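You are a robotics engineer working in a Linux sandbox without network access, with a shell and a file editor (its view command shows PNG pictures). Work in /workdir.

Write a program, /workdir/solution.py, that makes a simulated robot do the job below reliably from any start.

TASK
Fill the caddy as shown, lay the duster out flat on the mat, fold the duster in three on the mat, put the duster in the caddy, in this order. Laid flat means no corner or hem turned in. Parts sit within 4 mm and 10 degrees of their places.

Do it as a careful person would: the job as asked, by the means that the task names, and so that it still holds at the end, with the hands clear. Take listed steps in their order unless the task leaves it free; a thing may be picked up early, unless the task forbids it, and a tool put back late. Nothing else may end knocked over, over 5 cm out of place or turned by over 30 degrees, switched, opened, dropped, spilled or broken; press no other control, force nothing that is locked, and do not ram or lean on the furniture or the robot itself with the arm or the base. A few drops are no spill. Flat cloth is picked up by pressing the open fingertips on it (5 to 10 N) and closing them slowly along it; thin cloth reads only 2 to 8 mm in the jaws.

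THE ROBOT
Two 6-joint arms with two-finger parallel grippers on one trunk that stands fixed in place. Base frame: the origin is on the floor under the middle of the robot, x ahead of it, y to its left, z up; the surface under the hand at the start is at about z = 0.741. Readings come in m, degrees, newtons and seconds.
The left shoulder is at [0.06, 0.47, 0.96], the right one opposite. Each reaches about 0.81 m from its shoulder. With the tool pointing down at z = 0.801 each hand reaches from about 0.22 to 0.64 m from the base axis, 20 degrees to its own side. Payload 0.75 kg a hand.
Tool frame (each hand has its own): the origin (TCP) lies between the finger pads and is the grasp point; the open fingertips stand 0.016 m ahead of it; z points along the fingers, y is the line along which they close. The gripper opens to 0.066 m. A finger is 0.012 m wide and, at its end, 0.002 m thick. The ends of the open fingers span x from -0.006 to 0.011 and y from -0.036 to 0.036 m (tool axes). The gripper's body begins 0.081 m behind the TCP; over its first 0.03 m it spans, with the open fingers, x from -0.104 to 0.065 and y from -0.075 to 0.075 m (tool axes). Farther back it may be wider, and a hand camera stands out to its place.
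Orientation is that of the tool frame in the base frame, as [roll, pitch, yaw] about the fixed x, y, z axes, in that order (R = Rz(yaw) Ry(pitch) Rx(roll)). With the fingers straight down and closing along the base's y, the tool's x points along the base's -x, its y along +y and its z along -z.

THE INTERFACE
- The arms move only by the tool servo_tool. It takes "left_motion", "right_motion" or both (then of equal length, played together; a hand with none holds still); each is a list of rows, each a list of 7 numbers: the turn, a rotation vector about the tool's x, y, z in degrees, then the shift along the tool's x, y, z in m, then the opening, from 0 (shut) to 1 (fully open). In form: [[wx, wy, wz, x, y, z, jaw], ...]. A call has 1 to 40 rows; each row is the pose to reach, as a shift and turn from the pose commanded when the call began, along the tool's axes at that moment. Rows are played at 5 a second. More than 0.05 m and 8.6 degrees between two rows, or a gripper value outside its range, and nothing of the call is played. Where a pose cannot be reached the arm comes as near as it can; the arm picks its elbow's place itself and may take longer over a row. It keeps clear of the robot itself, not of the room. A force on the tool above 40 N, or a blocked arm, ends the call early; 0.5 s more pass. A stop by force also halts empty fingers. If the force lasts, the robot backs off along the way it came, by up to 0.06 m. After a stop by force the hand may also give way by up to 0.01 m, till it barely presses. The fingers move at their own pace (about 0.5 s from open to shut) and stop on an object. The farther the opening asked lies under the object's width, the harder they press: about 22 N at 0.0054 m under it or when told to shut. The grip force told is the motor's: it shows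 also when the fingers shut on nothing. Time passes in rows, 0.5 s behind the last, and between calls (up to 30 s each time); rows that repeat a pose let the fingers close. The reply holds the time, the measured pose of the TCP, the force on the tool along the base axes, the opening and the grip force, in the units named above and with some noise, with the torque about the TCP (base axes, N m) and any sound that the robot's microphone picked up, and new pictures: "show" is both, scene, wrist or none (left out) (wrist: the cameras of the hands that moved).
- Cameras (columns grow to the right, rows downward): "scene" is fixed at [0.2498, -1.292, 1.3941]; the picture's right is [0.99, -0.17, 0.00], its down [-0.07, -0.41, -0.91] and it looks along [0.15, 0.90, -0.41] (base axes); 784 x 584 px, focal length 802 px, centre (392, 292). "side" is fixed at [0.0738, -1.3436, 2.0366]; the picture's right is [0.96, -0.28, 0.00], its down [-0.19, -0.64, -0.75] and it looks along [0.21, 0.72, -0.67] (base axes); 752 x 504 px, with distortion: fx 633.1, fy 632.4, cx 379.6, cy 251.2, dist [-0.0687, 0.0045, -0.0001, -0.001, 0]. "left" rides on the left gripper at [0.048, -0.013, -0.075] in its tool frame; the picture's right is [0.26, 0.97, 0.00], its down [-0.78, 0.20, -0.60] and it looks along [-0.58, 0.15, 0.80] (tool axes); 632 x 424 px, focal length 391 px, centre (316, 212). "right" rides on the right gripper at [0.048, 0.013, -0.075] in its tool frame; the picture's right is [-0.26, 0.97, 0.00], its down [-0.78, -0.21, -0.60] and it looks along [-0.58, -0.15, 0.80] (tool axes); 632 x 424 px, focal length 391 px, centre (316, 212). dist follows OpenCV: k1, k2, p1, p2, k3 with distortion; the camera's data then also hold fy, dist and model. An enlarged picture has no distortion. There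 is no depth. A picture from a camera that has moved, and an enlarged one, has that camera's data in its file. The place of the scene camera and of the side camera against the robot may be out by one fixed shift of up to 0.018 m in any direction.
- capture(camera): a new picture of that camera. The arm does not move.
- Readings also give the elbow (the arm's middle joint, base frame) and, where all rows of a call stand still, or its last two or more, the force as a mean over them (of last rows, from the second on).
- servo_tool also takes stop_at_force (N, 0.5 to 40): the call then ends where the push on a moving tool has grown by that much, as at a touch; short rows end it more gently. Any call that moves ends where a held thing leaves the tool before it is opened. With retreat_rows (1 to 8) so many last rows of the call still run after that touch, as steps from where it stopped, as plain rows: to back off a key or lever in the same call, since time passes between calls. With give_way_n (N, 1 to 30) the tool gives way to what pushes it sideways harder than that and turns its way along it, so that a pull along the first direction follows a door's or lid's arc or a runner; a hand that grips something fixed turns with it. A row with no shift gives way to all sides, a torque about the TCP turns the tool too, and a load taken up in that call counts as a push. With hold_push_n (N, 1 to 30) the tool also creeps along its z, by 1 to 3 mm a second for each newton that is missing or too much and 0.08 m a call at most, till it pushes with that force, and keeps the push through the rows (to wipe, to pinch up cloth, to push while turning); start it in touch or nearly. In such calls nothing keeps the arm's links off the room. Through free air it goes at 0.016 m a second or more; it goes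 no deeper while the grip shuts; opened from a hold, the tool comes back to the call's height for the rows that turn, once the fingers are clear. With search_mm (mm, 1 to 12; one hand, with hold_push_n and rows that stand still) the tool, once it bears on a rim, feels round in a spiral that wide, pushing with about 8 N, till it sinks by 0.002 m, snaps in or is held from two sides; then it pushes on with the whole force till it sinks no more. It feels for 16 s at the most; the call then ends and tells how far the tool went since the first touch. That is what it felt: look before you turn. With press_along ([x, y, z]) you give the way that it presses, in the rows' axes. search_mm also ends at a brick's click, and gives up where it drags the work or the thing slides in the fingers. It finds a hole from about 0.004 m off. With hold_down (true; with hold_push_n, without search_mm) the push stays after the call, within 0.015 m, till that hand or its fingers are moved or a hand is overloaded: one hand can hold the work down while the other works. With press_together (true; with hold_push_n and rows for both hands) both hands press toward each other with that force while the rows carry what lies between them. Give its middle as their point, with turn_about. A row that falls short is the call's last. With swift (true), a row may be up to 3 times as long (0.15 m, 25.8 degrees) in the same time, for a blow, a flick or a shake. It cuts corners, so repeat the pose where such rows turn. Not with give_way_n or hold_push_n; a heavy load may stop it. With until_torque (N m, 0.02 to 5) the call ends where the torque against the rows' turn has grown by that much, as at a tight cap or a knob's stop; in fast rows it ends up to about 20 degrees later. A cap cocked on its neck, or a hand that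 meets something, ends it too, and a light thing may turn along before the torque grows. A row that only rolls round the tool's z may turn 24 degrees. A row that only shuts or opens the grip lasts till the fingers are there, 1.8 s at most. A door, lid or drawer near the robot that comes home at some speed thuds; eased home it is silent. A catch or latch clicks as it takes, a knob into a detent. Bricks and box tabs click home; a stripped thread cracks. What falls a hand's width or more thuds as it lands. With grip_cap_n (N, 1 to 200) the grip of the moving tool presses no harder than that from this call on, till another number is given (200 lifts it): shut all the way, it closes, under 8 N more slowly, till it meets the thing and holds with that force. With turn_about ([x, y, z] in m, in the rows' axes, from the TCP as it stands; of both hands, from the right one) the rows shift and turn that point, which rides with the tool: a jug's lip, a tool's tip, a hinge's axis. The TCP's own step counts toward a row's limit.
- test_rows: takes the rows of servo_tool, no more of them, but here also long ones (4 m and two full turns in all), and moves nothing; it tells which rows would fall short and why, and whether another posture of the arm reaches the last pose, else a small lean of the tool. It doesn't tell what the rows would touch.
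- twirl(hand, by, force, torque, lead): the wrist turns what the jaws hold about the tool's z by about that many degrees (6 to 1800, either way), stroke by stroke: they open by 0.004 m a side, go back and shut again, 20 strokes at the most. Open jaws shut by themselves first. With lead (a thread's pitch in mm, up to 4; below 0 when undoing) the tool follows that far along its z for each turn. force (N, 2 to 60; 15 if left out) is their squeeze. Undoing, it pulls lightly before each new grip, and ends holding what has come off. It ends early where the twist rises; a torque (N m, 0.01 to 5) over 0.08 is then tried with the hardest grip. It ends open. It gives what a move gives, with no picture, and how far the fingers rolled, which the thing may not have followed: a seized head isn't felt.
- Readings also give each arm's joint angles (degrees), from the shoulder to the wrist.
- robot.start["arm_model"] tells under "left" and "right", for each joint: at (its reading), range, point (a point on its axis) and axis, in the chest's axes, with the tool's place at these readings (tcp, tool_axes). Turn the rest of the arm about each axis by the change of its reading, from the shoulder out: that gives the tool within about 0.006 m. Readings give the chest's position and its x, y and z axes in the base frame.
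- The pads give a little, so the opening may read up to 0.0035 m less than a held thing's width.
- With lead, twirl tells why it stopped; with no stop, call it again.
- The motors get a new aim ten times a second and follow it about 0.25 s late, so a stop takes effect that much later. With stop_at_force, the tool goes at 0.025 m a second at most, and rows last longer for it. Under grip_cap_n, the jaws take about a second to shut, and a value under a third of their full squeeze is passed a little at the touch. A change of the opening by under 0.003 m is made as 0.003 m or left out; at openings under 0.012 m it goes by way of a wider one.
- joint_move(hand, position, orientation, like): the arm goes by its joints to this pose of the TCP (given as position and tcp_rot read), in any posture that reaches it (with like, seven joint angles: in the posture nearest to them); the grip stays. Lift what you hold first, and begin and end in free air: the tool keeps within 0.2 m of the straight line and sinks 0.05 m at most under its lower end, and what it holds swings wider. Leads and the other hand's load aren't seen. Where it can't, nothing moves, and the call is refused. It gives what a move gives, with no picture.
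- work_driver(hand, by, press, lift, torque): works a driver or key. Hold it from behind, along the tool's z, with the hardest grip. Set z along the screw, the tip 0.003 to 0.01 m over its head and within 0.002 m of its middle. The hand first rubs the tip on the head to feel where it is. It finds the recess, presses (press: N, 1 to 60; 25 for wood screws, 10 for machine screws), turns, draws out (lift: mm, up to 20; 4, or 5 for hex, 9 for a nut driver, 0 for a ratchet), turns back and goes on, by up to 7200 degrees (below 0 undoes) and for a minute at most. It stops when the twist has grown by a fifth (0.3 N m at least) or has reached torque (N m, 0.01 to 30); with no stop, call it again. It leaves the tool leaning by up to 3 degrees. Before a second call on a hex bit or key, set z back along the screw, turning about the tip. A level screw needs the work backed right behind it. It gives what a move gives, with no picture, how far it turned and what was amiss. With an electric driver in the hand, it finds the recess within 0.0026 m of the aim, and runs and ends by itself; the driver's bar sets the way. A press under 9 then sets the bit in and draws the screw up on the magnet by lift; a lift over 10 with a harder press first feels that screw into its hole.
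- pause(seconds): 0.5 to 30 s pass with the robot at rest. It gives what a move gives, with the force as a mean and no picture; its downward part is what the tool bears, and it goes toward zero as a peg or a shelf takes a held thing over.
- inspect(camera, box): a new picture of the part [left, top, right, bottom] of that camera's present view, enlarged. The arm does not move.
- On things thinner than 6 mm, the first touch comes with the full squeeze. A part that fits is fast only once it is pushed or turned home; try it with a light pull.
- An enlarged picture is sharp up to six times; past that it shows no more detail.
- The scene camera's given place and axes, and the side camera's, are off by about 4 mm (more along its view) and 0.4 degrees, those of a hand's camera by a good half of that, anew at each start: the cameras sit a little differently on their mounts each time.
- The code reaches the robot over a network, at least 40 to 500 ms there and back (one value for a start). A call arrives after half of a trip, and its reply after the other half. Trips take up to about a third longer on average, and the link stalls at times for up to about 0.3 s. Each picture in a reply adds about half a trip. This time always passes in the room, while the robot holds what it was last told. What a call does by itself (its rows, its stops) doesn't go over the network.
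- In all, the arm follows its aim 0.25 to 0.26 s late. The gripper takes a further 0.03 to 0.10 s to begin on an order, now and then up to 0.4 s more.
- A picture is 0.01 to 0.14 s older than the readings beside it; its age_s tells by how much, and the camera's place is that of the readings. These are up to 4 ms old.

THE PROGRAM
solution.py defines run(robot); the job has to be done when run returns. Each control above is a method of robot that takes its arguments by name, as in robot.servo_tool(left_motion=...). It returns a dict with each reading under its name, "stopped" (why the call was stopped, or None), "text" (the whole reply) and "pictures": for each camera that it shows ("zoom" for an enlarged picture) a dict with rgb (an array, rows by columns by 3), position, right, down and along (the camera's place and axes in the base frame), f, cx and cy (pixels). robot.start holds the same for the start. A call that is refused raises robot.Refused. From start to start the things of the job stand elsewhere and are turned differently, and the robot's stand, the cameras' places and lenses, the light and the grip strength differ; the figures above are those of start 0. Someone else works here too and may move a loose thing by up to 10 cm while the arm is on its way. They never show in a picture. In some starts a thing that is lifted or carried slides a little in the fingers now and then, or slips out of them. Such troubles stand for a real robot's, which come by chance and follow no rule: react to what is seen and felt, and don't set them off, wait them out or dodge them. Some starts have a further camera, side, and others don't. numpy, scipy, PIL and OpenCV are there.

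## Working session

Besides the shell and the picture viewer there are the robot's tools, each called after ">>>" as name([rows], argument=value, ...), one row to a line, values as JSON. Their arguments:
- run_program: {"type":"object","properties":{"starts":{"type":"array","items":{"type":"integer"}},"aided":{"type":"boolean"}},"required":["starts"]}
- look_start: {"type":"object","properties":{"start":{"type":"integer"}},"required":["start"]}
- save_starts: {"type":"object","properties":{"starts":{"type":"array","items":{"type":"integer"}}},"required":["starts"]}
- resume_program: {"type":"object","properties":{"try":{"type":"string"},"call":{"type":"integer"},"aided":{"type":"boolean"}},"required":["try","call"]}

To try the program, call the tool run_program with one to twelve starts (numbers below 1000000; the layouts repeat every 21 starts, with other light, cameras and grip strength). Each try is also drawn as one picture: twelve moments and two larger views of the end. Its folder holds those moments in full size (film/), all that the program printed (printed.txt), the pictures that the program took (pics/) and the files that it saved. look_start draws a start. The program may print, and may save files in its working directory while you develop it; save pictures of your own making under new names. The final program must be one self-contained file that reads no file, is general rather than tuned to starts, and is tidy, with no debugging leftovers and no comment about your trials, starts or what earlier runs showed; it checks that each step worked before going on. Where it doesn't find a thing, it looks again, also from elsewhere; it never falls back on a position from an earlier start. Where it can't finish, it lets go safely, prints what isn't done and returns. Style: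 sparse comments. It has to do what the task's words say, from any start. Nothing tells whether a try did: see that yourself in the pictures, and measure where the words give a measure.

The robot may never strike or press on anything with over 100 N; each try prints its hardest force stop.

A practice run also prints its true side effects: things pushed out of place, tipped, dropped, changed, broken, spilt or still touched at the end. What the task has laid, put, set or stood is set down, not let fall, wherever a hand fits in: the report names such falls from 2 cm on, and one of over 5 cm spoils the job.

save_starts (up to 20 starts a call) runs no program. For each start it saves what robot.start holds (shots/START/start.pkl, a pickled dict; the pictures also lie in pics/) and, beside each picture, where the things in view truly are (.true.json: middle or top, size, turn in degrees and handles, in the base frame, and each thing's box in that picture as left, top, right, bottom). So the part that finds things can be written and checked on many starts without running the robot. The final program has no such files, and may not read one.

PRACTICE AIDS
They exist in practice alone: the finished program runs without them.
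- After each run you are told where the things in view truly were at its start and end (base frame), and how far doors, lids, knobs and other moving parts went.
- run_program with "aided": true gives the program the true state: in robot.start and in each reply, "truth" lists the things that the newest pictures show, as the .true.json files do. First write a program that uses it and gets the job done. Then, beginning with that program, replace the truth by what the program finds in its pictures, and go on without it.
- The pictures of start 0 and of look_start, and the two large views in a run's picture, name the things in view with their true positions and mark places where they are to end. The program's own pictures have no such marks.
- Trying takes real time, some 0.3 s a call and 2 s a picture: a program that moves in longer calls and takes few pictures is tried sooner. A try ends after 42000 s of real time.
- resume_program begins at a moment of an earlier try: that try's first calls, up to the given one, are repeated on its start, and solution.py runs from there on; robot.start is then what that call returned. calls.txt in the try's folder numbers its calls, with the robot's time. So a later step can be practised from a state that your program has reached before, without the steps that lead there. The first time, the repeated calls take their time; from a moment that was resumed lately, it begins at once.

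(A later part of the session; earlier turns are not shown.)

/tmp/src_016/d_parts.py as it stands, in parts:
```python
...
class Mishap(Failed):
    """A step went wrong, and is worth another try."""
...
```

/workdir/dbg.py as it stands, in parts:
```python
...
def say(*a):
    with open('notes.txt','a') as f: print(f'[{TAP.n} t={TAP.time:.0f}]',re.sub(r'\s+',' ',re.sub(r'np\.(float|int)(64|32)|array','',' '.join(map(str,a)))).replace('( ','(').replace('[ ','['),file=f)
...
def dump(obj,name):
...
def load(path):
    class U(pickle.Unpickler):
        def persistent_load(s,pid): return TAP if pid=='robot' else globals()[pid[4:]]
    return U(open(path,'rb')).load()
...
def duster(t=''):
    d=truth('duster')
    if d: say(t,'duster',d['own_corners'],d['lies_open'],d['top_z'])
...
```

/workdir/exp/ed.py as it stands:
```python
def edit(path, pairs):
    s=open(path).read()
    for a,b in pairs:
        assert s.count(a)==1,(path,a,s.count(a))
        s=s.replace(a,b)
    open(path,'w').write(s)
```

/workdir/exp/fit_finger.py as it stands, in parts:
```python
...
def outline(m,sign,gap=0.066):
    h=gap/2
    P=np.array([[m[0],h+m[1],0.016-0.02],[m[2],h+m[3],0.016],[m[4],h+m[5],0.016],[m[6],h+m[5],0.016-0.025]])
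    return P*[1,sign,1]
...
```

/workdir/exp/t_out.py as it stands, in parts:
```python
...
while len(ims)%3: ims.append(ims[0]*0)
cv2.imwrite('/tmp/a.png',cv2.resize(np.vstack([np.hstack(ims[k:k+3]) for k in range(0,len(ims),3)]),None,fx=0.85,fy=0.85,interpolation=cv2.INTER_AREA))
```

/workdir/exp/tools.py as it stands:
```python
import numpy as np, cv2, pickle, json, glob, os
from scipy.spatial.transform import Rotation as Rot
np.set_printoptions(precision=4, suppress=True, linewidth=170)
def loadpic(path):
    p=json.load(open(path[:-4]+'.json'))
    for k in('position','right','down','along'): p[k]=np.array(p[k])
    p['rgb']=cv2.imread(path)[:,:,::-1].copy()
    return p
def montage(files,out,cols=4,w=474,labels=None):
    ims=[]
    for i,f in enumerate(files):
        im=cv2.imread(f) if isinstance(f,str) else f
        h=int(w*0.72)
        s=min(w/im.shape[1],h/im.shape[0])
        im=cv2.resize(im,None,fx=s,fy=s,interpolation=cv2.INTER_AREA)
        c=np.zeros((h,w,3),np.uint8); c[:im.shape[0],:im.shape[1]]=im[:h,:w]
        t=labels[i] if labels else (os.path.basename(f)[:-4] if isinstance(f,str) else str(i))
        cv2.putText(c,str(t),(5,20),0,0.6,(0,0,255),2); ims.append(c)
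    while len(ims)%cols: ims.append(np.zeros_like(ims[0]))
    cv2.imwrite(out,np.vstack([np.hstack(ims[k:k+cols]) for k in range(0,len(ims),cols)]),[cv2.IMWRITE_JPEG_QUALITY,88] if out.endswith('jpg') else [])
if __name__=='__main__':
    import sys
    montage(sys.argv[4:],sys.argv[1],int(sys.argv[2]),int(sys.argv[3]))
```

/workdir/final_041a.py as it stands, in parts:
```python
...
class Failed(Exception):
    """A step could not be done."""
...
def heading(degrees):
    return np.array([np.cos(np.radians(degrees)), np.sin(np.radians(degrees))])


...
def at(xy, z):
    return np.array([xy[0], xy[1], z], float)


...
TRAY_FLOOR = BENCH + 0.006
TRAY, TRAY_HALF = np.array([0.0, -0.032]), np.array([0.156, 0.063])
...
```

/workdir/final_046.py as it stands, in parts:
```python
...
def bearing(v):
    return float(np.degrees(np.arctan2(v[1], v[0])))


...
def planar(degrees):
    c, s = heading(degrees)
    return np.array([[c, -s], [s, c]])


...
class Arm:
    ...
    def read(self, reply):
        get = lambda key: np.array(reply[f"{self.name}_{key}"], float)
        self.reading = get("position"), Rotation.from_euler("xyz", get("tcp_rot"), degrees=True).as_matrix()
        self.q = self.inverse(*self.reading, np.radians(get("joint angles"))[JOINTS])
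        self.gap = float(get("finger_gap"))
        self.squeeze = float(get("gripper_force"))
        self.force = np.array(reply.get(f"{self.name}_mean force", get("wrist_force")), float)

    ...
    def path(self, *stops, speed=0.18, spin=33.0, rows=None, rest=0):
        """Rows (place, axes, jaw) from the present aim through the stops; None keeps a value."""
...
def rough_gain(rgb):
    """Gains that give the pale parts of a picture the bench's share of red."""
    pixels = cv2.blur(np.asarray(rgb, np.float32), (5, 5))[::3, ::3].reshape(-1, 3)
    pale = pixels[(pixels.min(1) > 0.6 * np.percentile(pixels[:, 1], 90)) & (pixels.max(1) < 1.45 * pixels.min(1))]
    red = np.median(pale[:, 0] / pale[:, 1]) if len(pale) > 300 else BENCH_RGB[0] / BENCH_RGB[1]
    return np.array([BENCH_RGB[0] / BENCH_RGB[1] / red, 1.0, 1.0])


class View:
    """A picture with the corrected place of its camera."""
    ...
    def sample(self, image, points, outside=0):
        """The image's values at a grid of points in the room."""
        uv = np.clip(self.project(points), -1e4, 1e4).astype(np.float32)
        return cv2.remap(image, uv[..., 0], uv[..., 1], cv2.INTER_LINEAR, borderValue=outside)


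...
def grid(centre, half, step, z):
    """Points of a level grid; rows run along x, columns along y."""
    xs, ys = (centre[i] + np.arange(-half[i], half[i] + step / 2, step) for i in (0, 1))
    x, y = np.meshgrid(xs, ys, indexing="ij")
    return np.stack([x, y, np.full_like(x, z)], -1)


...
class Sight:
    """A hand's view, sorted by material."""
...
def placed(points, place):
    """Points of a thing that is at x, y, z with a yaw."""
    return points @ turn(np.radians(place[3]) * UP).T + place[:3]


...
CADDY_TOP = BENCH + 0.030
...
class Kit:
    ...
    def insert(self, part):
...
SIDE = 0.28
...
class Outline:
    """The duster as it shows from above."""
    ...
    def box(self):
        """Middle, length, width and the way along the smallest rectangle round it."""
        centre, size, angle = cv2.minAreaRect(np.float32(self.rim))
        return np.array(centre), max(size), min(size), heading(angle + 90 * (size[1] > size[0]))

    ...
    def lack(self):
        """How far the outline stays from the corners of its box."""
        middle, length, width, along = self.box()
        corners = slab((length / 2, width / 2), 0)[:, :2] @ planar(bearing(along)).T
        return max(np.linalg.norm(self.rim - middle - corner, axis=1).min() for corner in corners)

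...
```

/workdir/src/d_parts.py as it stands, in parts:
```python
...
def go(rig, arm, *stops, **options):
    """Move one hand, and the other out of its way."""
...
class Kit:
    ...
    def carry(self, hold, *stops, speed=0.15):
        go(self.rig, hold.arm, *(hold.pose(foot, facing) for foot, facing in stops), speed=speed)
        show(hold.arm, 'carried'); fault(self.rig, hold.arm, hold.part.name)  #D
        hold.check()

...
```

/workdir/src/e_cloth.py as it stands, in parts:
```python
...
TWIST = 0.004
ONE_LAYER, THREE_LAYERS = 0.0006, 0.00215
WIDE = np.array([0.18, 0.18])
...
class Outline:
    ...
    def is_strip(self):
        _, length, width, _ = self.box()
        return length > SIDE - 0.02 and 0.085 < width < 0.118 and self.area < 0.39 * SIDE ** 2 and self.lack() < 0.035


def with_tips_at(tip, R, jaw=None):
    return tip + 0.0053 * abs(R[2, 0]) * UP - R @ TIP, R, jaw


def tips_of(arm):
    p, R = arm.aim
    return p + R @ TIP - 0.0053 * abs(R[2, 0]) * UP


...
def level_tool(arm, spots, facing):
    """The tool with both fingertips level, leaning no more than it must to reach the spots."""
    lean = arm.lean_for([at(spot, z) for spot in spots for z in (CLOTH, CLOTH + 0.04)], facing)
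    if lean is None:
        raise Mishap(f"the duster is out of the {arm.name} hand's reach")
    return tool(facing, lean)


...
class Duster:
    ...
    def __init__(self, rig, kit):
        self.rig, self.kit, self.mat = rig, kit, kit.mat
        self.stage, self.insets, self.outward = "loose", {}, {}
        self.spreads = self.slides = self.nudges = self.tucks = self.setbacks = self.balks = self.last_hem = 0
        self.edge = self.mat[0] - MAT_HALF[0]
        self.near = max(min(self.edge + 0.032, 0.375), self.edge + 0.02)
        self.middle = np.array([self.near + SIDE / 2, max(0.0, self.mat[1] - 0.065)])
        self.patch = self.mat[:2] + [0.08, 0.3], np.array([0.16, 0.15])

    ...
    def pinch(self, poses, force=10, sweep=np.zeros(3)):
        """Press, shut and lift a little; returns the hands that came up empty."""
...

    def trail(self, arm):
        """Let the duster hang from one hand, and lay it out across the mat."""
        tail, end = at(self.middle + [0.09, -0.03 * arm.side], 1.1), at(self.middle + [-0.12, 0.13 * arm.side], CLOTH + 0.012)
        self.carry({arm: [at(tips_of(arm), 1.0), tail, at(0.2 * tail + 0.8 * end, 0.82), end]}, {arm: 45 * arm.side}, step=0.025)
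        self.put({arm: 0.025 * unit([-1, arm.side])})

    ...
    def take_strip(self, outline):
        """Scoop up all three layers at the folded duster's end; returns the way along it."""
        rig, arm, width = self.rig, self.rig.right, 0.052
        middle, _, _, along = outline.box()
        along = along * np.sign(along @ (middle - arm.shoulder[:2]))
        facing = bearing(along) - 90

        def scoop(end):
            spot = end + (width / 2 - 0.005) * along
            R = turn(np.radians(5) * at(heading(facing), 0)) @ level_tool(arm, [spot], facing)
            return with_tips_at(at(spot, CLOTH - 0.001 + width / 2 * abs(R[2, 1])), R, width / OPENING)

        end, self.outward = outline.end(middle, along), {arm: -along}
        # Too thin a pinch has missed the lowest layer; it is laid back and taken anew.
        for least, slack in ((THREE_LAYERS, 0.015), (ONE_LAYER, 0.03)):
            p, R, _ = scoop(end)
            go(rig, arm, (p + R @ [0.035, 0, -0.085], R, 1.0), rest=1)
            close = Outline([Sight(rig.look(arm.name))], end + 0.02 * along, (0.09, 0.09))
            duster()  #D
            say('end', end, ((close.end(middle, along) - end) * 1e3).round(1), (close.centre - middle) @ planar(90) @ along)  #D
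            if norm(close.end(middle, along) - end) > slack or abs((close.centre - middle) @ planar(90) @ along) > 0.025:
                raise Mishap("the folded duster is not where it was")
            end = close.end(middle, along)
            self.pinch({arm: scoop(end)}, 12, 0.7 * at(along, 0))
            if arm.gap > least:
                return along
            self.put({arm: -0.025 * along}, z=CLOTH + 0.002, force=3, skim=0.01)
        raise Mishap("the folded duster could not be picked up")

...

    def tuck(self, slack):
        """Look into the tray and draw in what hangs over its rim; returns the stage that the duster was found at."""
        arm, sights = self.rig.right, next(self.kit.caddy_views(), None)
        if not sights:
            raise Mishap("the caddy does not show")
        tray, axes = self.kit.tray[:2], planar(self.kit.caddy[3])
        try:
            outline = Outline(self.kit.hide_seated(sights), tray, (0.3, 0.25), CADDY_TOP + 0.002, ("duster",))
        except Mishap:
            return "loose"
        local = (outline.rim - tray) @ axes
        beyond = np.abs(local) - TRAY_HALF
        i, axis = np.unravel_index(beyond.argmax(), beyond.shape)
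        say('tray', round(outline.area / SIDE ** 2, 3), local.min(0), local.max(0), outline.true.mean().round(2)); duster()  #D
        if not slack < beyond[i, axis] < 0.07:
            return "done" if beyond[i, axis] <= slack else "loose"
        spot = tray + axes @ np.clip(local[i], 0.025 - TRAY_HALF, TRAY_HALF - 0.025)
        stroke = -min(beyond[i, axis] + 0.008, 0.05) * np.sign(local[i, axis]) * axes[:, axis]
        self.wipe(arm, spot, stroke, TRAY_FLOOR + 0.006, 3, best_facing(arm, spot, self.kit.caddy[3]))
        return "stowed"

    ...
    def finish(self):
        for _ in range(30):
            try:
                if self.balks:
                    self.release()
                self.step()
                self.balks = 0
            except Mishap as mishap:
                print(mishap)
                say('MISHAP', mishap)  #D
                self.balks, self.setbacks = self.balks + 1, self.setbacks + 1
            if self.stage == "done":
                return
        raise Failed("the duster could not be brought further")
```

```bash
cd /workdir; cat src/c_sight.py | sed -n 1,140p; grep -n "def caddy_views" -A32 src/d_parts.py; grep -n "def hide_seated" -A16 src/d_parts.py; grep -n "def floor" -A16 src/d_parts.py; cat exp/ends.py
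```

```text
# Each material from shade to light, with the camera balanced on the mat.
PALETTE = {
    "bench": [(70, 64, 49), (130, 122, 103), (182, 173, 151), (235, 225, 200)],
    "mat": [(30, 42, 32), (60, 80, 65), (80, 105, 85), (115, 137, 119), (160, 178, 160)],
    "grey": [(8, 8, 8), (66, 67, 69), (150, 151, 150), (280, 280, 275)],
    "duster": [(60, 48, 14), (140, 118, 44), (199, 172, 60), (245, 215, 85), (200, 176, 88), (150, 129, 66)],
    "lid": [(26, 50, 37), (50, 84, 66), (67, 119, 93), (105, 160, 132), (94, 132, 114), (42, 68, 56)],
    "amber": [(45, 21, 6), (105, 58, 22), (140, 90, 55)],
    "dark": [(28, 19, 14), (54, 38, 29), (99, 74, 64), (135, 107, 97)],
    "tan": [(70, 51, 30), (124, 94, 60), (186, 148, 101), (290, 250, 178), (223, 190, 130), (160, 129, 80), (105, 80, 44)],
    "caddy": [(50, 31, 18), (115, 79, 50), (198, 143, 98), (260, 190, 133)],
}
# The corners of a finger in the tool's axes, y from the pad outward.
FINGER = np.array([[x, y, z] for xs, ys, z in (((-3, 10), (-1, 3), 17), ((-8, 15), (-1, 10), -4), ((-22, 24), (-1, 36), -60))
                   for x in xs for y in ys]) / 1000


def tint(rgb):
    r, g, b = np.moveaxis(np.log(np.asarray(rgb, np.float32) + 8), -1, 0)
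    return np.stack([r - g, 0.8 * (b - g), 0.3 * g], -1)


@lru_cache(4)
def colour_table(gain):
    """For every colour of a camera, how likely each material is; bright colours clip."""
    levels = np.arange(2, 256, 4)
    colours = tint(np.stack(np.meshgrid(levels, levels, levels, indexing="ij"), -1).reshape(-1, 3) * gain)
    weights = []
    for shades in map(np.array, PALETTE.values()):
        shades = np.vstack([np.geomspace(a, b, 10) for a, b in zip(shades, shades[1:])])
        distance = cKDTree(tint(np.minimum(shades, 254 * np.array(gain)))).query(colours)[0]
        weights.append((1 + (distance / 0.05) ** 2) ** -2.0)
    return dict(zip(PALETTE, np.float32(weights / (np.sum(weights, 0) + 0.01))))


def pick_up(image, pixels):
    pixels = np.clip(pixels, -1e4, 1e4).astype(np.float32)
    return cv2.remap(image, pixels[..., 0], pixels[..., 1], cv2.INTER_LINEAR)


class Sight:
    """A hand's view, sorted by material."""

    def __init__(self, view):
        self.view = view
        self.image = blurred(view.rgb, 0.7)
        index = np.clip(blurred(view.rgb, 1.0) / view.gain / 4, 0, 63).astype(np.int32)
        self.index = index @ np.array([4096, 64, 1], np.int32)
        self.shade = np.log(self.image + 20)
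        self.free = np.zeros(self.index.shape, np.float32)
        self.free[4:-4, 4:-4] = 1
        p, R = view.tool
        for side in (1, -1):
            self.hide(p + (FINGER + [0, view.gap / 2, 0]) * [1, side, 1] @ R.T)

    def hide(self, points):
        pixels = np.clip(self.view.project(points), -5e3, 5e3)
        cv2.fillConvexPoly(self.free, cv2.convexHull(pixels.round().astype(np.int32)), 0)

    def share(self, *materials):
        table = colour_table(tuple(self.view.gain))
        return sum(table[name] for name in materials)[self.index]

    def silhouette(self, points, count=48):
        """Points round the outline of a convex solid, and its outward normals in the picture."""
        pixels = self.view.project(points)
        hull = cv2.convexHull(pixels.astype(np.float32), returnPoints=False)[:, 0]
        hull = np.r_[hull, hull[0]]
        steps = np.diff(pixels[hull], axis=0)
        way = np.r_[0, np.cumsum(np.linalg.norm(steps, axis=1))]
        t = (np.arange(count) + 0.5) / count * way[-1]
        rim = np.stack([np.interp(t, way, points[hull, k]) for k in range(3)], 1)
        return rim, unit(steps[np.clip(np.searchsorted(way, t) - 1, 0, len(steps) - 1)][:, ::-1] * [1, -1])

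    def edges(self, rim, normals, shifts, reach, share=None):
        """For each shift of the rim: how much of it shows as an edge, and how much of it is in view."""
        pixels = self.view.project(rim + shifts[:, None])
        inner, outer = pixels - reach * normals, pixels + reach * normals
        free = pick_up(self.free, inner) * pick_up(self.free, outer)
        step = np.tanh(np.linalg.norm(pick_up(self.shade, inner) - pick_up(self.shade, outer), axis=-1) / 0.45)
        if share is not None:
            inner, outer = pick_up(share, inner - normals), pick_up(share, outer + normals)
            step = 0.5 * (step * (0.3 + 0.7 * inner) + inner - 1.6 * outer)
        return (step * free).mean(1), free.mean(1)


def drum(radius, *heights, centre=(0, 0)):
    return np.array([at(centre + radius * heading(a), z) for z in heights for a in range(0, 360, 10)])


def slab(half, *heights, centre=(0, 0)):
    return np.array([at(np.add(centre, np.multiply(half, s)), z) for z in heights for s in ((1, 1), (-1, 1), (-1, -1), (1, -1))])


def placed(points, place):
    """Points of a thing that is at x, y, z with a yaw."""
    return points @ turn(np.radians(place[3]) * UP).T + place[:3]


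def refine(score, place, passes):
    """Grid search about a place; each pass gives the span and step of the shift, then of the yaw."""
    best = 0.0
    for span, step, swing, tick in passes:
        shifts = grid((0, 0), (span, span), step, 0).reshape(-1, 3)
        yaws = place[3] + np.arange(-swing, swing + tick / 2, tick)
        scores = np.array([score(np.r_[place[:3], yaw], shifts, step) for yaw in yaws])
        k, i = np.unravel_index(scores.argmax(), scores.shape)
        best, place = float(scores[k, i]), np.r_[place[:3] + shifts[i], yaws[k]]
    return best, place


# A last pass that only scores, with an eye for blurred edges.
JUDGE = (0, 0.002, 0, 1)


def reach_for(sight, place, step):
    return max(1.3, 1.2 * step * sight.view.f[0] / norm(place[:3] - sight.view.c))


class Part:
    """A part of the kit, standing or fallen: its size, its looks as convex pieces, and its socket in the caddy."""

    def __init__(self, name, pieces, socket=(0, 0), upright=None):
        self.name, self.pieces, self.socket, self.upright = name, pieces, np.array(socket), upright or self
        self.solid = np.vstack([points for points, _ in pieces])
        self.half, self.height = np.abs(self.solid[:, :2]).max(0), self.solid[:, 2].max()
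        self.round = abs(self.half[0] - self.half[1]) < 0.001 and not upright
        self.grip = max(self.height / 2, 0.012) if upright else GRIP
        # How far either way its yaw has to be searched.
        self.swing = 0 if self.round else 180 if self.upright.round else 90
        self.fallen = [] if upright else [self.on_its_side(yaw) for yaw in ((0,) if self.round else (0, 90))]

    @property
    def waist(self):
        return min(GRIP, self.height - 0.008)

    def on_its_side(self, yaw):
        """The part lying with its top along x and its waist over the origin."""
        axes = turn([0, np.pi / 2, 0]) @ turn(np.radians(yaw) * UP)
        shift = np.array([-self.waist, 0, self.half[yaw // 90]])
313:    def caddy_views(self):
314-        """Views in which the caddy was found, one after the other and each from another place."""
315-        usual = self.mat[:2] + [0, -0.37]
316-        last = usual if self.caddy is None else self.caddy[:2]
317-        for centre, half in ((last + [0, 0.03], (0.16, 0.08)), (last, (0.2, 0.14)), (usual + [0, 0.1], (0.2, 0.2)), (usual - [0, 0.1], (0.2, 0.2))):
318-            sights = gaze(self.rig, {self.rig.right: (centre, half)}, CADDY_TOP + 0.01)
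319-            if self.note_caddy(sights, centre):
320-                yield sights
321-
322-    def find_caddy(self):
323-        if not next(self.caddy_views(), None):
324-            raise Failed("the caddy was not found")
325-
326-    def is_seated(self, part):
327-        # Dark wax stands out least against the caddy's shadows.
328-        least = 0.145 if "dark" in part.pieces[-1][1] else 0.21
329-        for sights in islice(self.caddy_views(), 2):
330-            home, proud = (refine(part.scorer(sights, CADDY_TOP), self.seat_of(part) + [0, 0, rise, 0], [(0.0025, 0.0005, 0, 1), (0, 0.0015, 0, 1)])[0]
331-                           for rise in (0, SOCKET_DEPTH))
332-            say('seated', part.name, round(home, 2), round(proud, 2), true_error(part, self.seat_of(part), self.mat))  #D
333-            [is_plugged(sights[0], other, self.caddy) for other in PARTS[PARTS.index(part):][:2]]  #D
334-            # In glare, a pale part hardly differs from the caddy.
335-            if proud < max(least, home + 0.03) and (home > least or is_plugged(sights[0], part, self.caddy)):
336-                return True
337-        return False
338-
339-    def clearance(self, hold, place, facing):
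340-        """The space between the opened fingers and the other parts."""
341-        spaces = [0.02]
342-        for other, spot in self.places.items():
343-            if other is not hold.part:
344-                along, across = np.abs((spot - place)[:2] @ planar(facing))
345-                rise = max(other.height - hold.part.grip + 0.011, 0)
281:    def hide_seated(self, sights):
282-        for sight, part in product(sights, self.seated):
283-            sight.hide(np.maximum(placed(part.solid, self.seat_of(part)), [-9, -9, CADDY_TOP]))
284-        return sights
285-
286-    def seek(self, part):
287-        """Look over the bench, patch by patch, till the part shows clearly; else take the best sign of it."""
288-        left, right = self.rig.arms
289-        patches = [(left, self.mat[:2] + [-0.10, 0.38]), (left, self.mat[:2] + [-0.08, 0.15]), (right, self.mat[:2] + [-0.08, -0.08]),
290-                   (right, self.caddy[:2] + [-0.07, 0.03]), (right, self.caddy[:2] + [0.1, 0.03]), (left, self.mat[:2] + [0.1, 0.3]),
291-                   (right, self.mat[:2] + [0.1, -0.08]), (left, self.mat[:2] + [-0.05, 0.58])]
292-        signs = []
293-        for arm, centre in patches:
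294-            sights = self.hide_seated(gaze(self.rig, {arm: (centre, (0.12, 0.14))}))
295-            for sight, (other, place) in product(sights, self.places.items()):
296-                sight.hide(placed(other.solid, place))
297-            if fit := self.note(part, sights, centre, (0.17, 0.2)):
255:    def floor(self, xy):
256-        if self.caddy is not None and within(xy, self.caddy, CADDY_HALF):
257-            return TRAY_FLOOR if within(xy, self.tray, TRAY_HALF) else CADDY_TOP
258-        return MAT_TOP if within(xy, self.mat, MAT_HALF) else BENCH
259-
260-    def shape_of(self, part):
261-        return next((shape for shape in self.places if shape.upright is part), None)
262-
263-    def note(self, part, sights, centre, half):
264-        """Note where in a patch the part is, and whether it has fallen over; returns how well it shows, or 0."""
265-        floors = [self.floor(point) for point in grid(centre, half, 0.02, 0).reshape(-1, 3)]
266-        levels = [self.floor(centre)] if np.ptp(floors) < 0.01 else [min(floors), CADDY_TOP]
267-        self.places.pop(self.shape_of(part), None)
268-        fits = []
269-        for shape, z in product([part] + part.fallen * (part in self.upset), levels):
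270-            fit, place = shape.find(sights, centre, half, z)
271-            if fit > LIKELY and abs(self.floor(place) - z) < 0.01:
"""ends.py RUN cols width : last picture of each try"""
import sys,glob,cv2; sys.path.insert(0,'/workdir/exp')
from tools import montage
ims=[];lab=[]
for d in sorted(glob.glob(f'/workdir/runs/{sys.argv[1]}_start*')):
    ims.append(cv2.imread(sorted(glob.glob(d+'/pics/*_right.png'))[-1])); lab.append(d.split('start')[1])
montage(ims,'/tmp/m.png',int(sys.argv[2]),int(sys.argv[3]),lab)
```

```bash
cd /workdir; cat > exp/trayf.py <<'EOF'
"""trayf.py RUNS... : shape of the duster in the tray from the last picture of each try"""
import sys,glob,cv2,pickle,numpy as np; sys.path.insert(0,'/workdir/exp')
from tools import loadpic,montage
G={}; exec(open('/workdir/final_046.py').read(),G); globals().update({k:v for k,v in G.items() if k[0]!='_'})
rows=[]
for r in sys.argv[1:]:
  for d in sorted(glob.glob(f'/workdir/runs/{r}_start*')):
    fs=sorted(glob.glob(d+'/pics/*_right.png')); p=loadpic(fs[-1]); p0=loadpic(fs[0])
    v=View(p,rough_gain(p0['rgb'])); v.tool=(np.array([0,0,5.]),np.eye(3)); v.gap=0.066
    s=Sight(v); s.free[:]=0; s.free[4:-4,4:-4]=1
    try: o=Outline([s],np.array([0.5,-0.44]),(0.3,0.25),CADDY_TOP+0.002-0.012,("duster",))
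    except Exception as e: print(d,e); continue
    m,L,W,al=o.box()
    loc=(o.rim-m)@planar(bearing(al))
    w=[np.ptp(loc[np.abs(loc[:,0]-x)<0.003,1]) for x in np.linspace(-1,1,9)*(L/2-0.025)]
    pts=placed(grid((0,0),(0.1,0.18),0.0007,0),np.r_[m,0.76,bearing(al)%180-90])
    im=np.uint8(np.clip(v.sample(v.rgb,pts),0,255))[:,:,::-1].copy()
    rows.append((d.split('/')[-1].replace('_start',':'),o.area/SIDE**2,L,W,o.lack(),min(w),o.area/(L*W),im))
rows.sort(key=lambda r:r[6])
for r in rows: print(r[0],'area %.3f L %.3f W %.3f lack %.3f minw %.3f fill %.2f'%r[1:7])
pickle.dump(rows,open('/tmp/trayf.pkl','wb'))
ims=[]
for r in rows:
    im=cv2.resize(r[7],(128,230),interpolation=cv2.INTER_AREA); cv2.putText(im,r[0],(2,14),0,0.5,(255,0,0),2); ims.append(im)
while len(ims)%15: ims.append(np.zeros_like(ims[0]))
cv2.imwrite('/tmp/a.png',np.vstack([np.hstack(ims[k:k+15]) for k in range(0,len(ims),15)]))
EOF
python exp/trayf.py 032 039 042 043 046
```

```text
/workdir/runs/039_start229 the duster is not where it was
/workdir/runs/039_start230 the duster is not where it was
046:264 area 0.264 L 0.274 W 0.117 lack 0.043 minw 0.049 fill 0.65
042:243 area 0.334 L 0.296 W 0.119 lack 0.039 minw 0.071 fill 0.75
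032:211 area 0.280 L 0.277 W 0.103 lack 0.027 minw 0.077 fill 0.77
039:223 area 0.323 L 0.281 W 0.117 lack 0.032 minw 0.083 fill 0.77
043:256 area 0.319 L 0.295 W 0.109 lack 0.027 minw 0.084 fill 0.78
042:241 area 0.320 L 0.276 W 0.117 lack 0.036 minw 0.075 fill 0.78
032:219 area 0.291 L 0.283 W 0.102 lack 0.029 minw 0.073 fill 0.79
043:249 area 0.318 L 0.296 W 0.105 lack 0.031 minw 0.083 fill 0.80
039:227 area 0.296 L 0.271 W 0.106 lack 0.021 minw 0.086 fill 0.81
046:261 area 0.341 L 0.283 W 0.115 lack 0.029 minw 0.088 fill 0.82
042:242 area 0.312 L 0.274 W 0.109 lack 0.022 minw 0.088 fill 0.82
043:255 area 0.346 L 0.287 W 0.115 lack 0.034 minw 0.083 fill 0.83
032:210 area 0.353 L 0.279 W 0.120 lack 0.029 minw 0.078 fill 0.83
032:216 area 0.297 L 0.276 W 0.101 lack 0.017 minw 0.083 fill 0.83
039:222 area 0.337 L 0.292 W 0.108 lack 0.018 minw 0.085 fill 0.84
042:237 area 0.303 L 0.284 W 0.099 lack 0.025 minw 0.081 fill 0.84
043:248 area 0.290 L 0.286 W 0.094 lack 0.023 minw 0.069 fill 0.85
032:221 area 0.320 L 0.281 W 0.106 lack 0.019 minw 0.086 fill 0.85
046:267 area 0.347 L 0.290 W 0.111 lack 0.028 minw 0.086 fill 0.85
032:220 area 0.301 L 0.278 W 0.100 lack 0.023 minw 0.081 fill 0.85
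046:266 area 0.296 L 0.272 W 0.100 lack 0.028 minw 0.082 fill 0.85
032:218 area 0.316 L 0.278 W 0.104 lack 0.024 minw 0.086 fill 0.86
039:225 area 0.325 L 0.282 W 0.105 lack 0.020 minw 0.083 fill 0.86
039:226 area 0.281 L 0.266 W 0.096 lack 0.015 minw 0.083 fill 0.86
043:247 area 0.280 L 0.278 W 0.092 lack 0.017 minw 0.078 fill 0.86
032:214 area 0.353 L 0.304 W 0.105 lack 0.027 minw 0.077 fill 0.86
042:245 area 0.372 L 0.282 W 0.119 lack 0.021 minw 0.105 fill 0.87
039:233 area 0.317 L 0.276 W 0.104 lack 0.028 minw 0.080 fill 0.87
043:257 area 0.296 L 0.271 W 0.099 lack 0.022 minw 0.083 fill 0.87
043:252 area 0.329 L 0.276 W 0.107 lack 0.018 minw 0.089 fill 0.87
032:213 area 0.285 L 0.270 W 0.095 lack 0.013 minw 0.079 fill 0.87
046:265 area 0.352 L 0.284 W 0.111 lack 0.022 minw 0.095 fill 0.88
043:254 area 0.314 L 0.269 W 0.104 lack 0.017 minw 0.090 fill 0.88
046:260 area 0.323 L 0.298 W 0.096 lack 0.017 minw 0.083 fill 0.88
039:228 area 0.310 L 0.280 W 0.098 lack 0.018 minw 0.079 fill 0.88
039:224 area 0.349 L 0.281 W 0.110 lack 0.016 minw 0.096 fill 0.89
046:259 area 0.316 L 0.288 W 0.097 lack 0.019 minw 0.084 fill 0.89
046:258 area 0.322 L 0.274 W 0.104 lack 0.018 minw 0.088 fill 0.89
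043:253 area 0.298 L 0.265 W 0.099 lack 0.010 minw 0.084 fill 0.89
032:215 area 0.312 L 0.272 W 0.101 lack 0.013 minw 0.091 fill 0.89
043:250 area 0.283 L 0.271 W 0.092 lack 0.015 minw 0.078 fill 0.89
046:262 area 0.316 L 0.275 W 0.101 lack 0.009 minw 0.090 fill 0.90
046:263 area 0.319 L 0.284 W 0.098 lack 0.013 minw 0.087 fill 0.90
032:217 area 0.338 L 0.286 W 0.103 lack 0.017 minw 0.087 fill 0.90
042:235 area 0.325 L 0.285 W 0.100 lack 0.018 minw 0.086 fill 0.90
042:240 area 0.346 L 0.281 W 0.107 lack 0.025 minw 0.090 fill 0.90
043:251 area 0.329 L 0.289 W 0.100 lack 0.015 minw 0.086 fill 0.90
042:236 area 0.311 L 0.279 W 0.097 lack 0.010 minw 0.088 fill 0.90
042:239 area 0.333 L 0.285 W 0.101 lack 0.015 minw 0.087 fill 0.90
042:234 area 0.296 L 0.275 W 0.093 lack 0.024 minw 0.084 fill 0.90
042:244 area 0.323 L 0.273 W 0.103 lack 0.015 minw 0.093 fill 0.90
046:268 area 0.316 L 0.275 W 0.100 lack 0.019 minw 0.087 fill 0.90
039:232 area 0.303 L 0.267 W 0.098 lack 0.008 minw 0.084 fill 0.90
042:238 area 0.336 L 0.285 W 0.102 lack 0.020 minw 0.091 fill 0.91
039:231 area 0.345 L 0.276 W 0.107 lack 0.019 minw 0.094 fill 0.91
032:212 area 0.300 L 0.279 W 0.091 lack 0.009 minw 0.082 fill 0.92
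043:246 area 0.321 L 0.280 W 0.097 lack 0.010 minw 0.088 fill 0.92
046:269 area 0.300 L 0.272 W 0.094 lack 0.010 minw 0.083 fill 0.92
```

View /tmp/a.png

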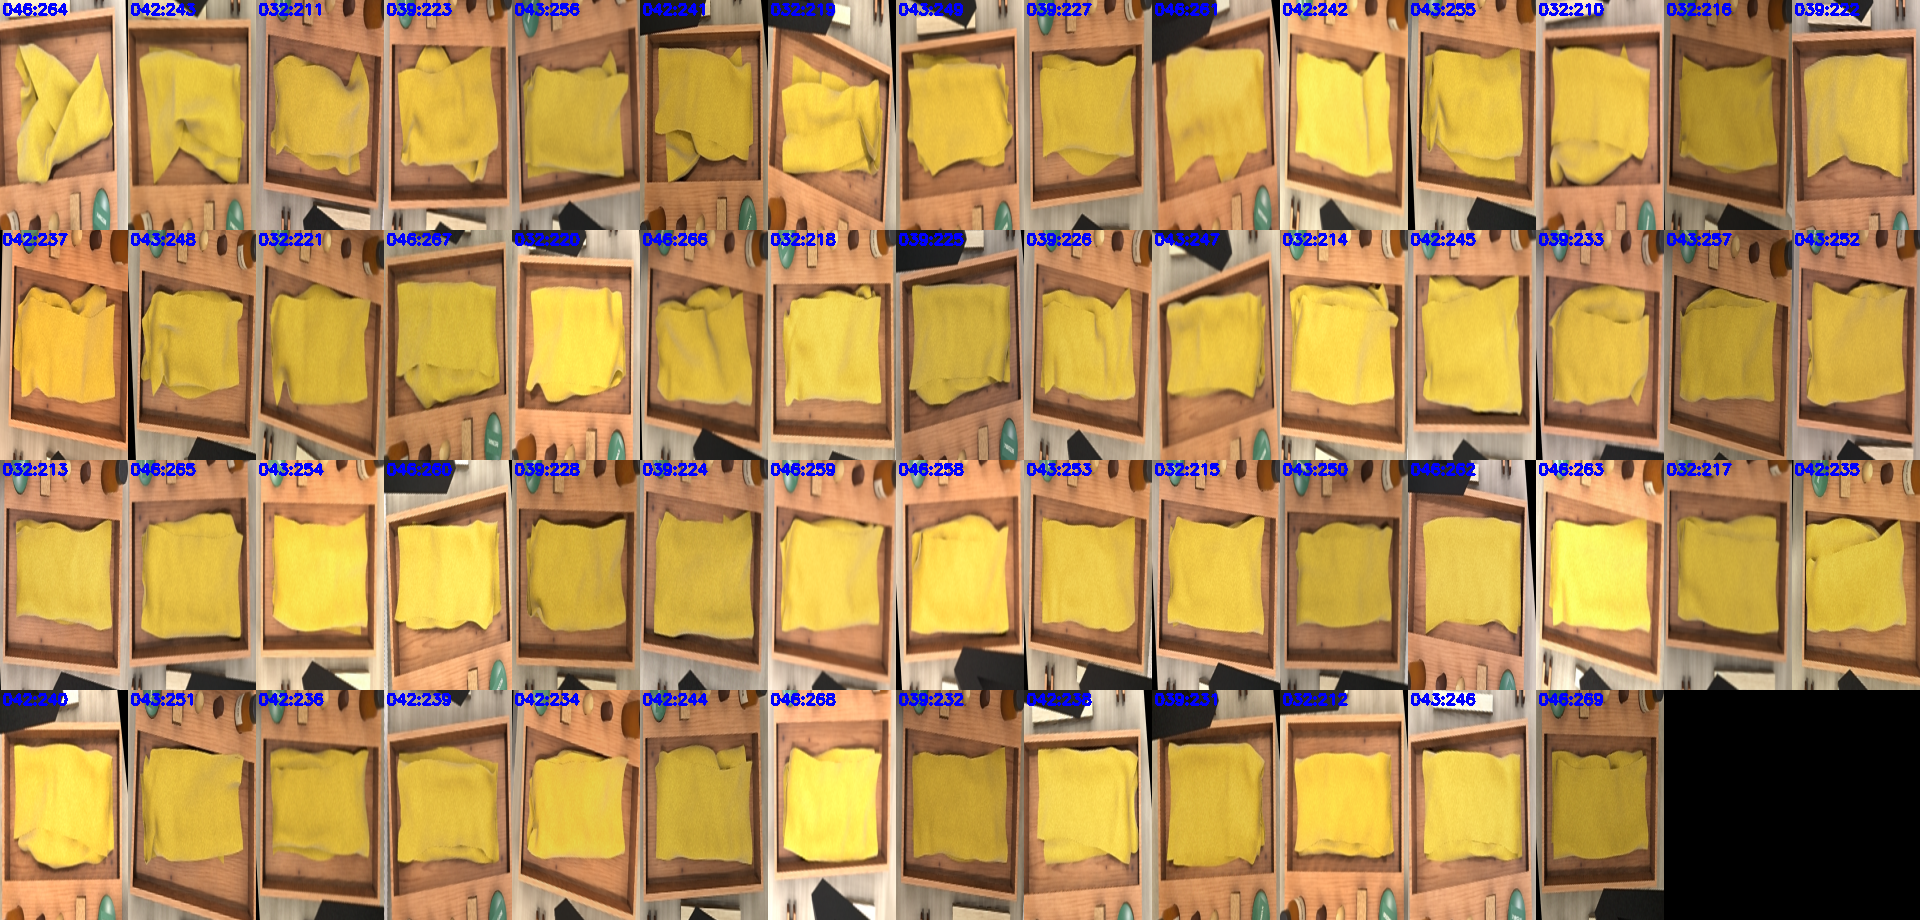

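```bash
cd /workdir; cat > /tmp/st2.py <<'EOF'
import glob,re,os,pickle,numpy as np
rows=[]
for f in sorted(glob.glob('runs/0[2-4]*/notes.txt')):
    L=open(f).read().split('\n')
    ra=[l for l in L if '] raised duster' in l]; ab=[l for l in L if '] above duster' in l]
    if not ra or not ab: continue
    log=pickle.load(open(f.replace('notes.txt','log.pkl'),'rb'))
    n=int(ra[0][1:].split()[0]); c=eval(re.search(r'(\[\[.*\]\])',ab[0])[1]); c0=eval(re.search(r'(\[\[.*\]\])',ra[0])[1])
    g=[e[2].get('right_finger_gap') for e in log[n-4:n+6]]
    sq=[e[2].get('right_gripper_force') for e in log[n-2:n-1]]
    # empty shut readings
    z=[e[2]['right_finger_gap'] for e in log if e[2].get('right_finger_gap',1)<0.0005]
    one=[e[2]['right_finger_gap'] for e in log if 0.0005<e[2].get('right_finger_gap',1)<0.0014]
    top=sorted(x[2] for x in c)[::-1]
    rows.append((top[0]-top[1],f.split('/')[1],[None if x is None else round(x*1e4) for x in g],sq,round(np.median(one)*1e4,1) if one else None,round(np.std(one)*1e4,1) if one else None,round(np.mean(z)*1e4,1) if z else None))
for r in sorted(rows): print(round(r[0]*1e3),*r[1:])
EOF
python /tmp/st2.py
```

```text
3 034_start169 [26, 23, None, 23, None, 23, 23, None, 23, 23] [None] 13.0 0.0 None
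3 034_start183 [23, 23, None, 23, None, 23, 23, None, 23, 23] [None] None None 0.0
6 031_start169 [520, 26, 26, 26, None, 26, 26, None, 26, None] [33.6] 13.0 0.0 None
6 031_start179 [531, 51, 27, 27, None, 27, 24, None, 24, None] [29.0] None None 0.0
9 022_start144 [526, 31, 26, 26, None, 26, 29, None, 29, None] [28.0] 10.0 2.0 None
12 020_start128 [295, 32, 25, 25, None, 25, 25, None, 25, None] [32.8] 13.0 0.0 None
12 022_start141 [523, 24, 24, 24, None, 24, 22, None, 22, None] [33.3] 13.0 0.0 None
13 031_start176 [520, 24, 24, 24, None, 24, 24, None, 24, None] [32.9] None None 0.0
15 031_start175 [521, 60, 27, 27, None, 25, 27, None, 25, None] [28.9] 11.0 0.0 0.0
17 034_start170 [34, 31, None, 31, None, 31, 31, None, 31, 31] [None] None None None
17 031_start185 [161, 34, 34, 34, None, 34, 31, None, 31, None] [32.1] None None 0.0
18 031_start187 [526, 22, 22, 22, None, 22, 22, None, 22, None] [26.9] 11.0 0.0 0.0
19 035_start182 [27, 27, 27, None, None, 27, 27, None, 27, None] [26.2] None None None
19 040_start229 [527, 25, 23, 23, None, 25, 23, None, 23, None] [28.3] 12.0 0.0 0.0
19 031_start173 [525, 26, 23, 23, None, 23, 23, None, 23, None] [32.7] None None 0.0
22 037_start180 [56, 25, 25, None, None, 25, 25, None, 25, None] [22.6] None None None
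25 022_start142 [524, 61, 21, 21, None, 21, 23, None, 21, None] [32.8] 13.0 0.0 None
26 020_start129 [522, 26, 26, 26, None, 26, 22, None, 22, None] [32.1] 13.0 0.0 None
29 036_start127 [30, 27, 27, None, None, 27, 27, None, 27, None] [20.9] None None None
30 038_start150 [24, 24, 24, None, None, 24, 24, None, 24, None] [21.6] None None None
32 040_start230 [524, 35, 29, 29, None, 29, 27, None, 29, None] [5.0] 11.0 1.0 0.0
34 031_start186 [526, 27, 27, 27, None, 27, 27, None, 27, None] [14.3] None None 0.0
36 020_start132 [521, 21, 21, 21, None, 21, 21, None, 21, None] [31.8] 13.0 0.0 None
43 022_start149 [524, 56, 22, 22, None, 22, 22, None, 22, None] [33.1] 12.0 0.0 None
45 022_start145 [526, 27, 27, 27, None, 27, 27, None, 27, None] [25.8] 12.0 0.0 None
51 031_start168 [155, 60, 25, 25, None, 25, 22, None, 22, None] [32.9] None None 0.0
63 022_start143 [528, 48, 24, 24, None, 24, 21, None, 21, None] [24.4] None None 0.0
73 031_start172 [527, 24, 24, 24, None, 24, 20, None, 20, None] [32.8] 10.0 0.0 None
75 022_start150 [526, 53, 22, 22, None, 22, 22, None, 22, None] [24.9] None None None
78 020_start127 [521, 70, 21, 21, None, 21, 21, None, 21, None] [18.9] None None None
105 031_start180 [347, 19, 19, 19, None, 19, 19, None, 19, None] [22.6] None None None
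123 031_start182 [527, 20, 20, 20, None, 20, 20, None, 20, None] [26.4] 10.0 0.0 0.0
222 022_start148 [526, 78, 17, 17, None, 17, 14, None, 14, None] [31.7] 11.0 0.0 None
```

```bash
cd /workdir; cat > /tmp/st3.py <<'EOF'
import glob,pickle,json,numpy as np
rows={r[0]:r for r in pickle.load(open('/tmp/trayf.pkl','rb'))}
for r in ('039','042','043','046'):
  for d in sorted(glob.glob(f'/workdir/runs/{r}_start*')):
    fs=sorted(glob.glob(d+'/pics/*.json')); k=max(i for i,f in enumerate(fs) if 'left' in f)
    ps=[np.array(json.load(open(f))['position']) for f in fs[k+2:]]
    n=sum(p[2]<0.97 and p[1]>-0.3 for p in ps); key=d.split('/')[-1].replace('_start',':')
    if key in rows and (n!=1 or len(ps)!=3): print(key,n,len(ps),'area %.3f L %.3f W %.3f lack %.3f minw %.3f fill %.2f'%rows[key][1:7])
EOF
python /tmp/st3.py; grep -n "def gaze" -A36 src/*.py | cut -d- -f3- | head -60; grep -n "def go(" -A22 src/*.py | cut -d- -f3-; grep -n "^def park" -A5 src/*.py; grep -n "TRAY_HALF =\|CADDY_HALF =\|def tray" -A2 src/*.py
```

```text
042:235 2 4 area 0.325 L 0.285 W 0.100 lack 0.018 minw 0.086 fill 0.90
043:246 2 4 area 0.321 L 0.280 W 0.097 lack 0.010 minw 0.088 fill 0.92
043:256 2 4 area 0.319 L 0.295 W 0.109 lack 0.027 minw 0.084 fill 0.78
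046:258 2 4 area 0.322 L 0.274 W 0.104 lack 0.018 minw 0.088 fill 0.89
046:262 2 4 area 0.316 L 0.275 W 0.101 lack 0.009 minw 0.090 fill 0.90
046:269 2 4 area 0.300 L 0.272 W 0.094 lack 0.010 minw 0.083 fill 0.92
src/d_parts.py:44:def gaze(rig, patches, z=MAT_TOP):
    """Look at {arm: (centre, half)}; two hands keep to their sides, and one with nothing to see stands back."""
    middle = np.mean([centre[1] for centre, _ in patches.values()])
    poses = {arm: park(arm) for arm in rig.arms}
    for arm, patch in patches.items():
        poses[arm] = viewpoint(arm, *patch, z, lambda p: len(patches) == 1 or (p[1] - middle) * arm.side > 0.14)
    paths = {arm: arm.path(pose, speed=0.22, rest=1) for arm, pose in poses.items()}
    for arm, other in (rig.arms, rig.arms[::-1]):
        if len(paths) == 2 and min(room(row, other.aim) for row in paths[arm]) < 0.02:
            rig.play({other: paths.pop(other)})
    rig.play(paths)
    return [Sight(rig.look(arm.name)) for arm in patches]


class Hold:
    """How a hand holds a part: the lean of the tool, and the part's foot and yaw from it."""

    def __init__(self, arm, part, lean, twist):
        self.arm, self.part, self.lean, self.twist = arm, part, lean, twist
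        self.width = 2 * part.half[0 if twist % 180 else 1]
        self.offset = tool(0, lean) @ PAD - part.grip * UP
        self.drop, self.looks = 0.0, None

    def pose(self, foot, facing, tilt=(0, 0)):
        """The tool's pose; the part's top may lean by `tilt` degrees along and across the facing."""
        axes = turn(np.radians(facing) * UP) @ turn(np.radians([-tilt[1], tilt[0], 0]))
        return np.asarray(foot)[:3] - axes @ self.offset, axes @ tool(0, self.lean)

    def frame(self):
        p, R = self.arm.pose
        return p, R @ tool(0, self.lean).T

    def place(self):
        p, axes = self.frame()
        return np.r_[p + axes @ self.offset, bearing(axes[:, 0]) + self.twist]

    def measure(self, place):
src/d_parts.py:11:def go(rig, arm, *stops, **options):
    """Move one hand, and the other out of its way."""
    other = rig.arms[arm is rig.left]
    path = arm.path(*stops, **options)
    if min(room(row, other.aim) for row in path) < 0.05:
        rig.move(other, park(other))
    rig.play({arm: path})


def viewpoint(arm, centre, half, z, beside):
    """The pose from which a hand sees a whole patch past its fingers, as near and as steeply as can be."""
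    centre = np.asarray(centre, float)[:2]
    points = grid((0, 0), (1, 1), 0.5, 0).reshape(-1, 3) * at(half, 0) + at(centre, z)
    lens, margins = arm.lens
    home = bearing(arm.shoulder[:2] - centre)
    options = []
    for way, back, height in product((home, 180 + wrap(home - 180) / 2, 180), np.arange(0.05, 0.4, 0.05), np.arange(0.26, 0.5, 0.05)):
        eye = at(centre + back * heading(way), z + height)
        tilt = np.degrees(np.arctan2(back, height))
        for facing, lean in product(way + 180 - arm.side * np.arange(-10, 31, 10), tilt - np.arange(15, 46, 6)):
            p, R = eye_pose(arm, eye, facing, lean)
            if 0.25 < arm.stretch(p, R) < 0.555 and p[0] > 0.2 and beside(p):
                local = (points - eye) @ R @ arm.eye[1] @ turn(arm.mount[:3])
src/d_parts.py:7:def park(arm):
src/d_parts.py-8-    return at([0.27, 0.36 * arm.side], 0.96), tool(0), 1.0
src/d_parts.py-9-
src/d_parts.py-10-
src/d_parts.py-11-def go(rig, arm, *stops, **options):
src/d_parts.py-12-    """Move one hand, and the other out of its way."""
src/c_sight.py:203:CADDY_HALF = np.array([0.163, 0.102])
src/c_sight.py-204-CADDY_TOP = BENCH + 0.030
src/c_sight.py-205-TRAY_FLOOR = BENCH + 0.006
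src/c_sight.py:206:TRAY, TRAY_HALF = np.array([0.0, -0.032]), np.array([0.156, 0.063])
src/c_sight.py-207-
src/c_sight.py-208-
--
src/d_parts.py:246:    def tray(self):
src/d_parts.py-247-        return np.r_[placed(at(TRAY, 0), self.caddy), self.caddy[3]]
src/d_parts.py-248-
```

```bash
cd /workdir; cp -r src src_bak_046; grep -h "\] tray" runs/0[2-4]*/notes.txt | awk '{print $NF}' | sort | uniq -c; cat > /tmp/ed1.py <<'EOF'
import sys; sys.path.insert(0,'/workdir/exp')
from ed import edit
edit('/workdir/src/e_cloth.py',[
("ONE_LAYER, THREE_LAYERS = 0.0006, 0.00215","ONE_LAYER, THREE_LAYERS = 0.0006, 0.00245"),
("""        return length > SIDE - 0.02 and 0.085 < width < 0.118 and self.area < 0.39 * SIDE ** 2 and self.lack() < 0.035
""","""        return length > SIDE - 0.02 and 0.085 < width < 0.118 and self.area < 0.39 * SIDE ** 2 and self.lack() < 0.035

    def is_undone(self):
        _, length, width, _ = self.box()
        return length < SIDE - 0.05 or self.area < 0.715 * length * width or not 0.235 < self.area / SIDE ** 2 < 0.365
"""),
("self.spreads = self.slides = self.nudges = self.tucks = self.setbacks = self.balks = self.last_hem = 0",
 "self.spreads = self.slides = self.nudges = self.tucks = self.refolds = self.setbacks = self.balks = self.last_hem = 0"),
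("    def trail(self, arm):","    def trail(self, arm, height=1.0):"),
("[at(tips_of(arm), 1.0), tail,","[at(tips_of(arm), height), tail,"),
("for least, slack in ((THREE_LAYERS, 0.015), (ONE_LAYER, 0.03)):","for least, slack in ((THREE_LAYERS, 0.015), (THREE_LAYERS - 0.0002, 0.03), (ONE_LAYER, 0.03)):"),
('''    def tuck(self, slack):
        """Look into the tray and draw in what hangs over its rim; returns the stage that the duster was found at."""
''','''    def take_out(self, local):
        """Pinch up the near end of a duster with this outline in the tray, and lay it out on the mat to begin anew."""
        arm, way, room = self.rig.right, self.kit.caddy[3], TRAY_HALF - 0.036
        end = local[local[:, 0] < local[:, 0].min() + 0.07].mean(0)
        spot = placed(at(np.clip(end, -room, room), 0), self.kit.tray)[:2]
        p, R, jaw = with_tips_at(at(spot, TRAY_FLOOR + 0.003), level_tool(arm, [spot], way - 90), 0.75)
        go(self.rig, arm, (at(p, 0.9), R, jaw))
        if self.pinch({arm: (p, R, jaw)}):
            raise Mishap("the duster could not be taken out of the tray")
        self.stage, self.patch, self.outward = "loose", (self.middle, WIDE), {arm: -heading(way)}
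        self.spreads = self.slides = self.setbacks = self.last_hem = 0
        self.carry({arm: [at(spot + 0.03 * heading(way), 0.9)]})
        self.trail(arm, 1.14)

    def tuck(self, slack):
        """Look into the tray, draw in what hangs over its rim, take out what has come undone; returns the stage reached."""
'''),
("""        say('tray', round(outline.area / SIDE ** 2, 3), local.min(0), local.max(0), outline.true.mean().round(2)); duster()  #D
""","""        say('tray', round(outline.area / SIDE ** 2, 3), local.min(0), local.max(0), round(outline.area / np.prod(outline.box()[1:3]), 2), outline.true.mean().round(2)); duster()  #D
        if beyond[i, axis] < 0.07 and outline.true.mean() > 0.9 and outline.is_undone():
            self.refolds += 1
            if self.refolds > 3:
                raise Failed("the duster does not stay folded")
            print("the fold has come undone")
            self.take_out(local)
            return "loose"
"""),
("for _ in range(30):\n            try:\n                if self.balks:","for _ in range(45):\n            try:\n                if self.balks:"),
])
EOF
python /tmp/ed1.py; sed -i 's/arm, way, room = self.rig.right, self.kit.caddy\[3\], TRAY_HALF - 0.036/arm, way, bounds = self.rig.right, self.kit.caddy[3], TRAY_HALF - 0.036/; s/np.clip(end, -room, room)/np.clip(end, -bounds, bounds)/' src/e_cloth.py; grep -n "bounds" src/e_cloth.py; grep -n "def note_caddy" -A22 src/d_parts.py
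```

```text
      1 0.85
      1 0.88
      1 0.89
      1 0.91
      1 0.92
     31 1.0
429:        arm, way, bounds = self.rig.right, self.kit.caddy[3], TRAY_HALF - 0.036
431:        spot = placed(at(np.clip(end, -bounds, bounds), 0), self.kit.tray)[:2]
306:    def note_caddy(self, sights, centre):
307-        fit, place = fit_caddy(sights, centre, self.caddy)
308-        say('caddy', round(fit, 2), place, self.caddy)  #D
309-        if fit > 0.48:
310-            self.caddy = place
311-        return fit > 0.48
312-
313-    def caddy_views(self):
314-        """Views in which the caddy was found, one after the other and each from another place."""
315-        usual = self.mat[:2] + [0, -0.37]
316-        last = usual if self.caddy is None else self.caddy[:2]
317-        for centre, half in ((last + [0, 0.03], (0.16, 0.08)), (last, (0.2, 0.14)), (usual + [0, 0.1], (0.2, 0.2)), (usual - [0, 0.1], (0.2, 0.2))):
318-            sights = gaze(self.rig, {self.rig.right: (centre, half)}, CADDY_TOP + 0.01)
319-            if self.note_caddy(sights, centre):
320-                yield sights
321-
322-    def find_caddy(self):
323-        if not next(self.caddy_views(), None):
324-            raise Failed("the caddy was not found")
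325-
326-    def is_seated(self, part):
327-        # Dark wax stands out least against the caddy's shadows.
328-        least = 0.145 if "dark" in part.pieces[-1][1] else 0.21
```

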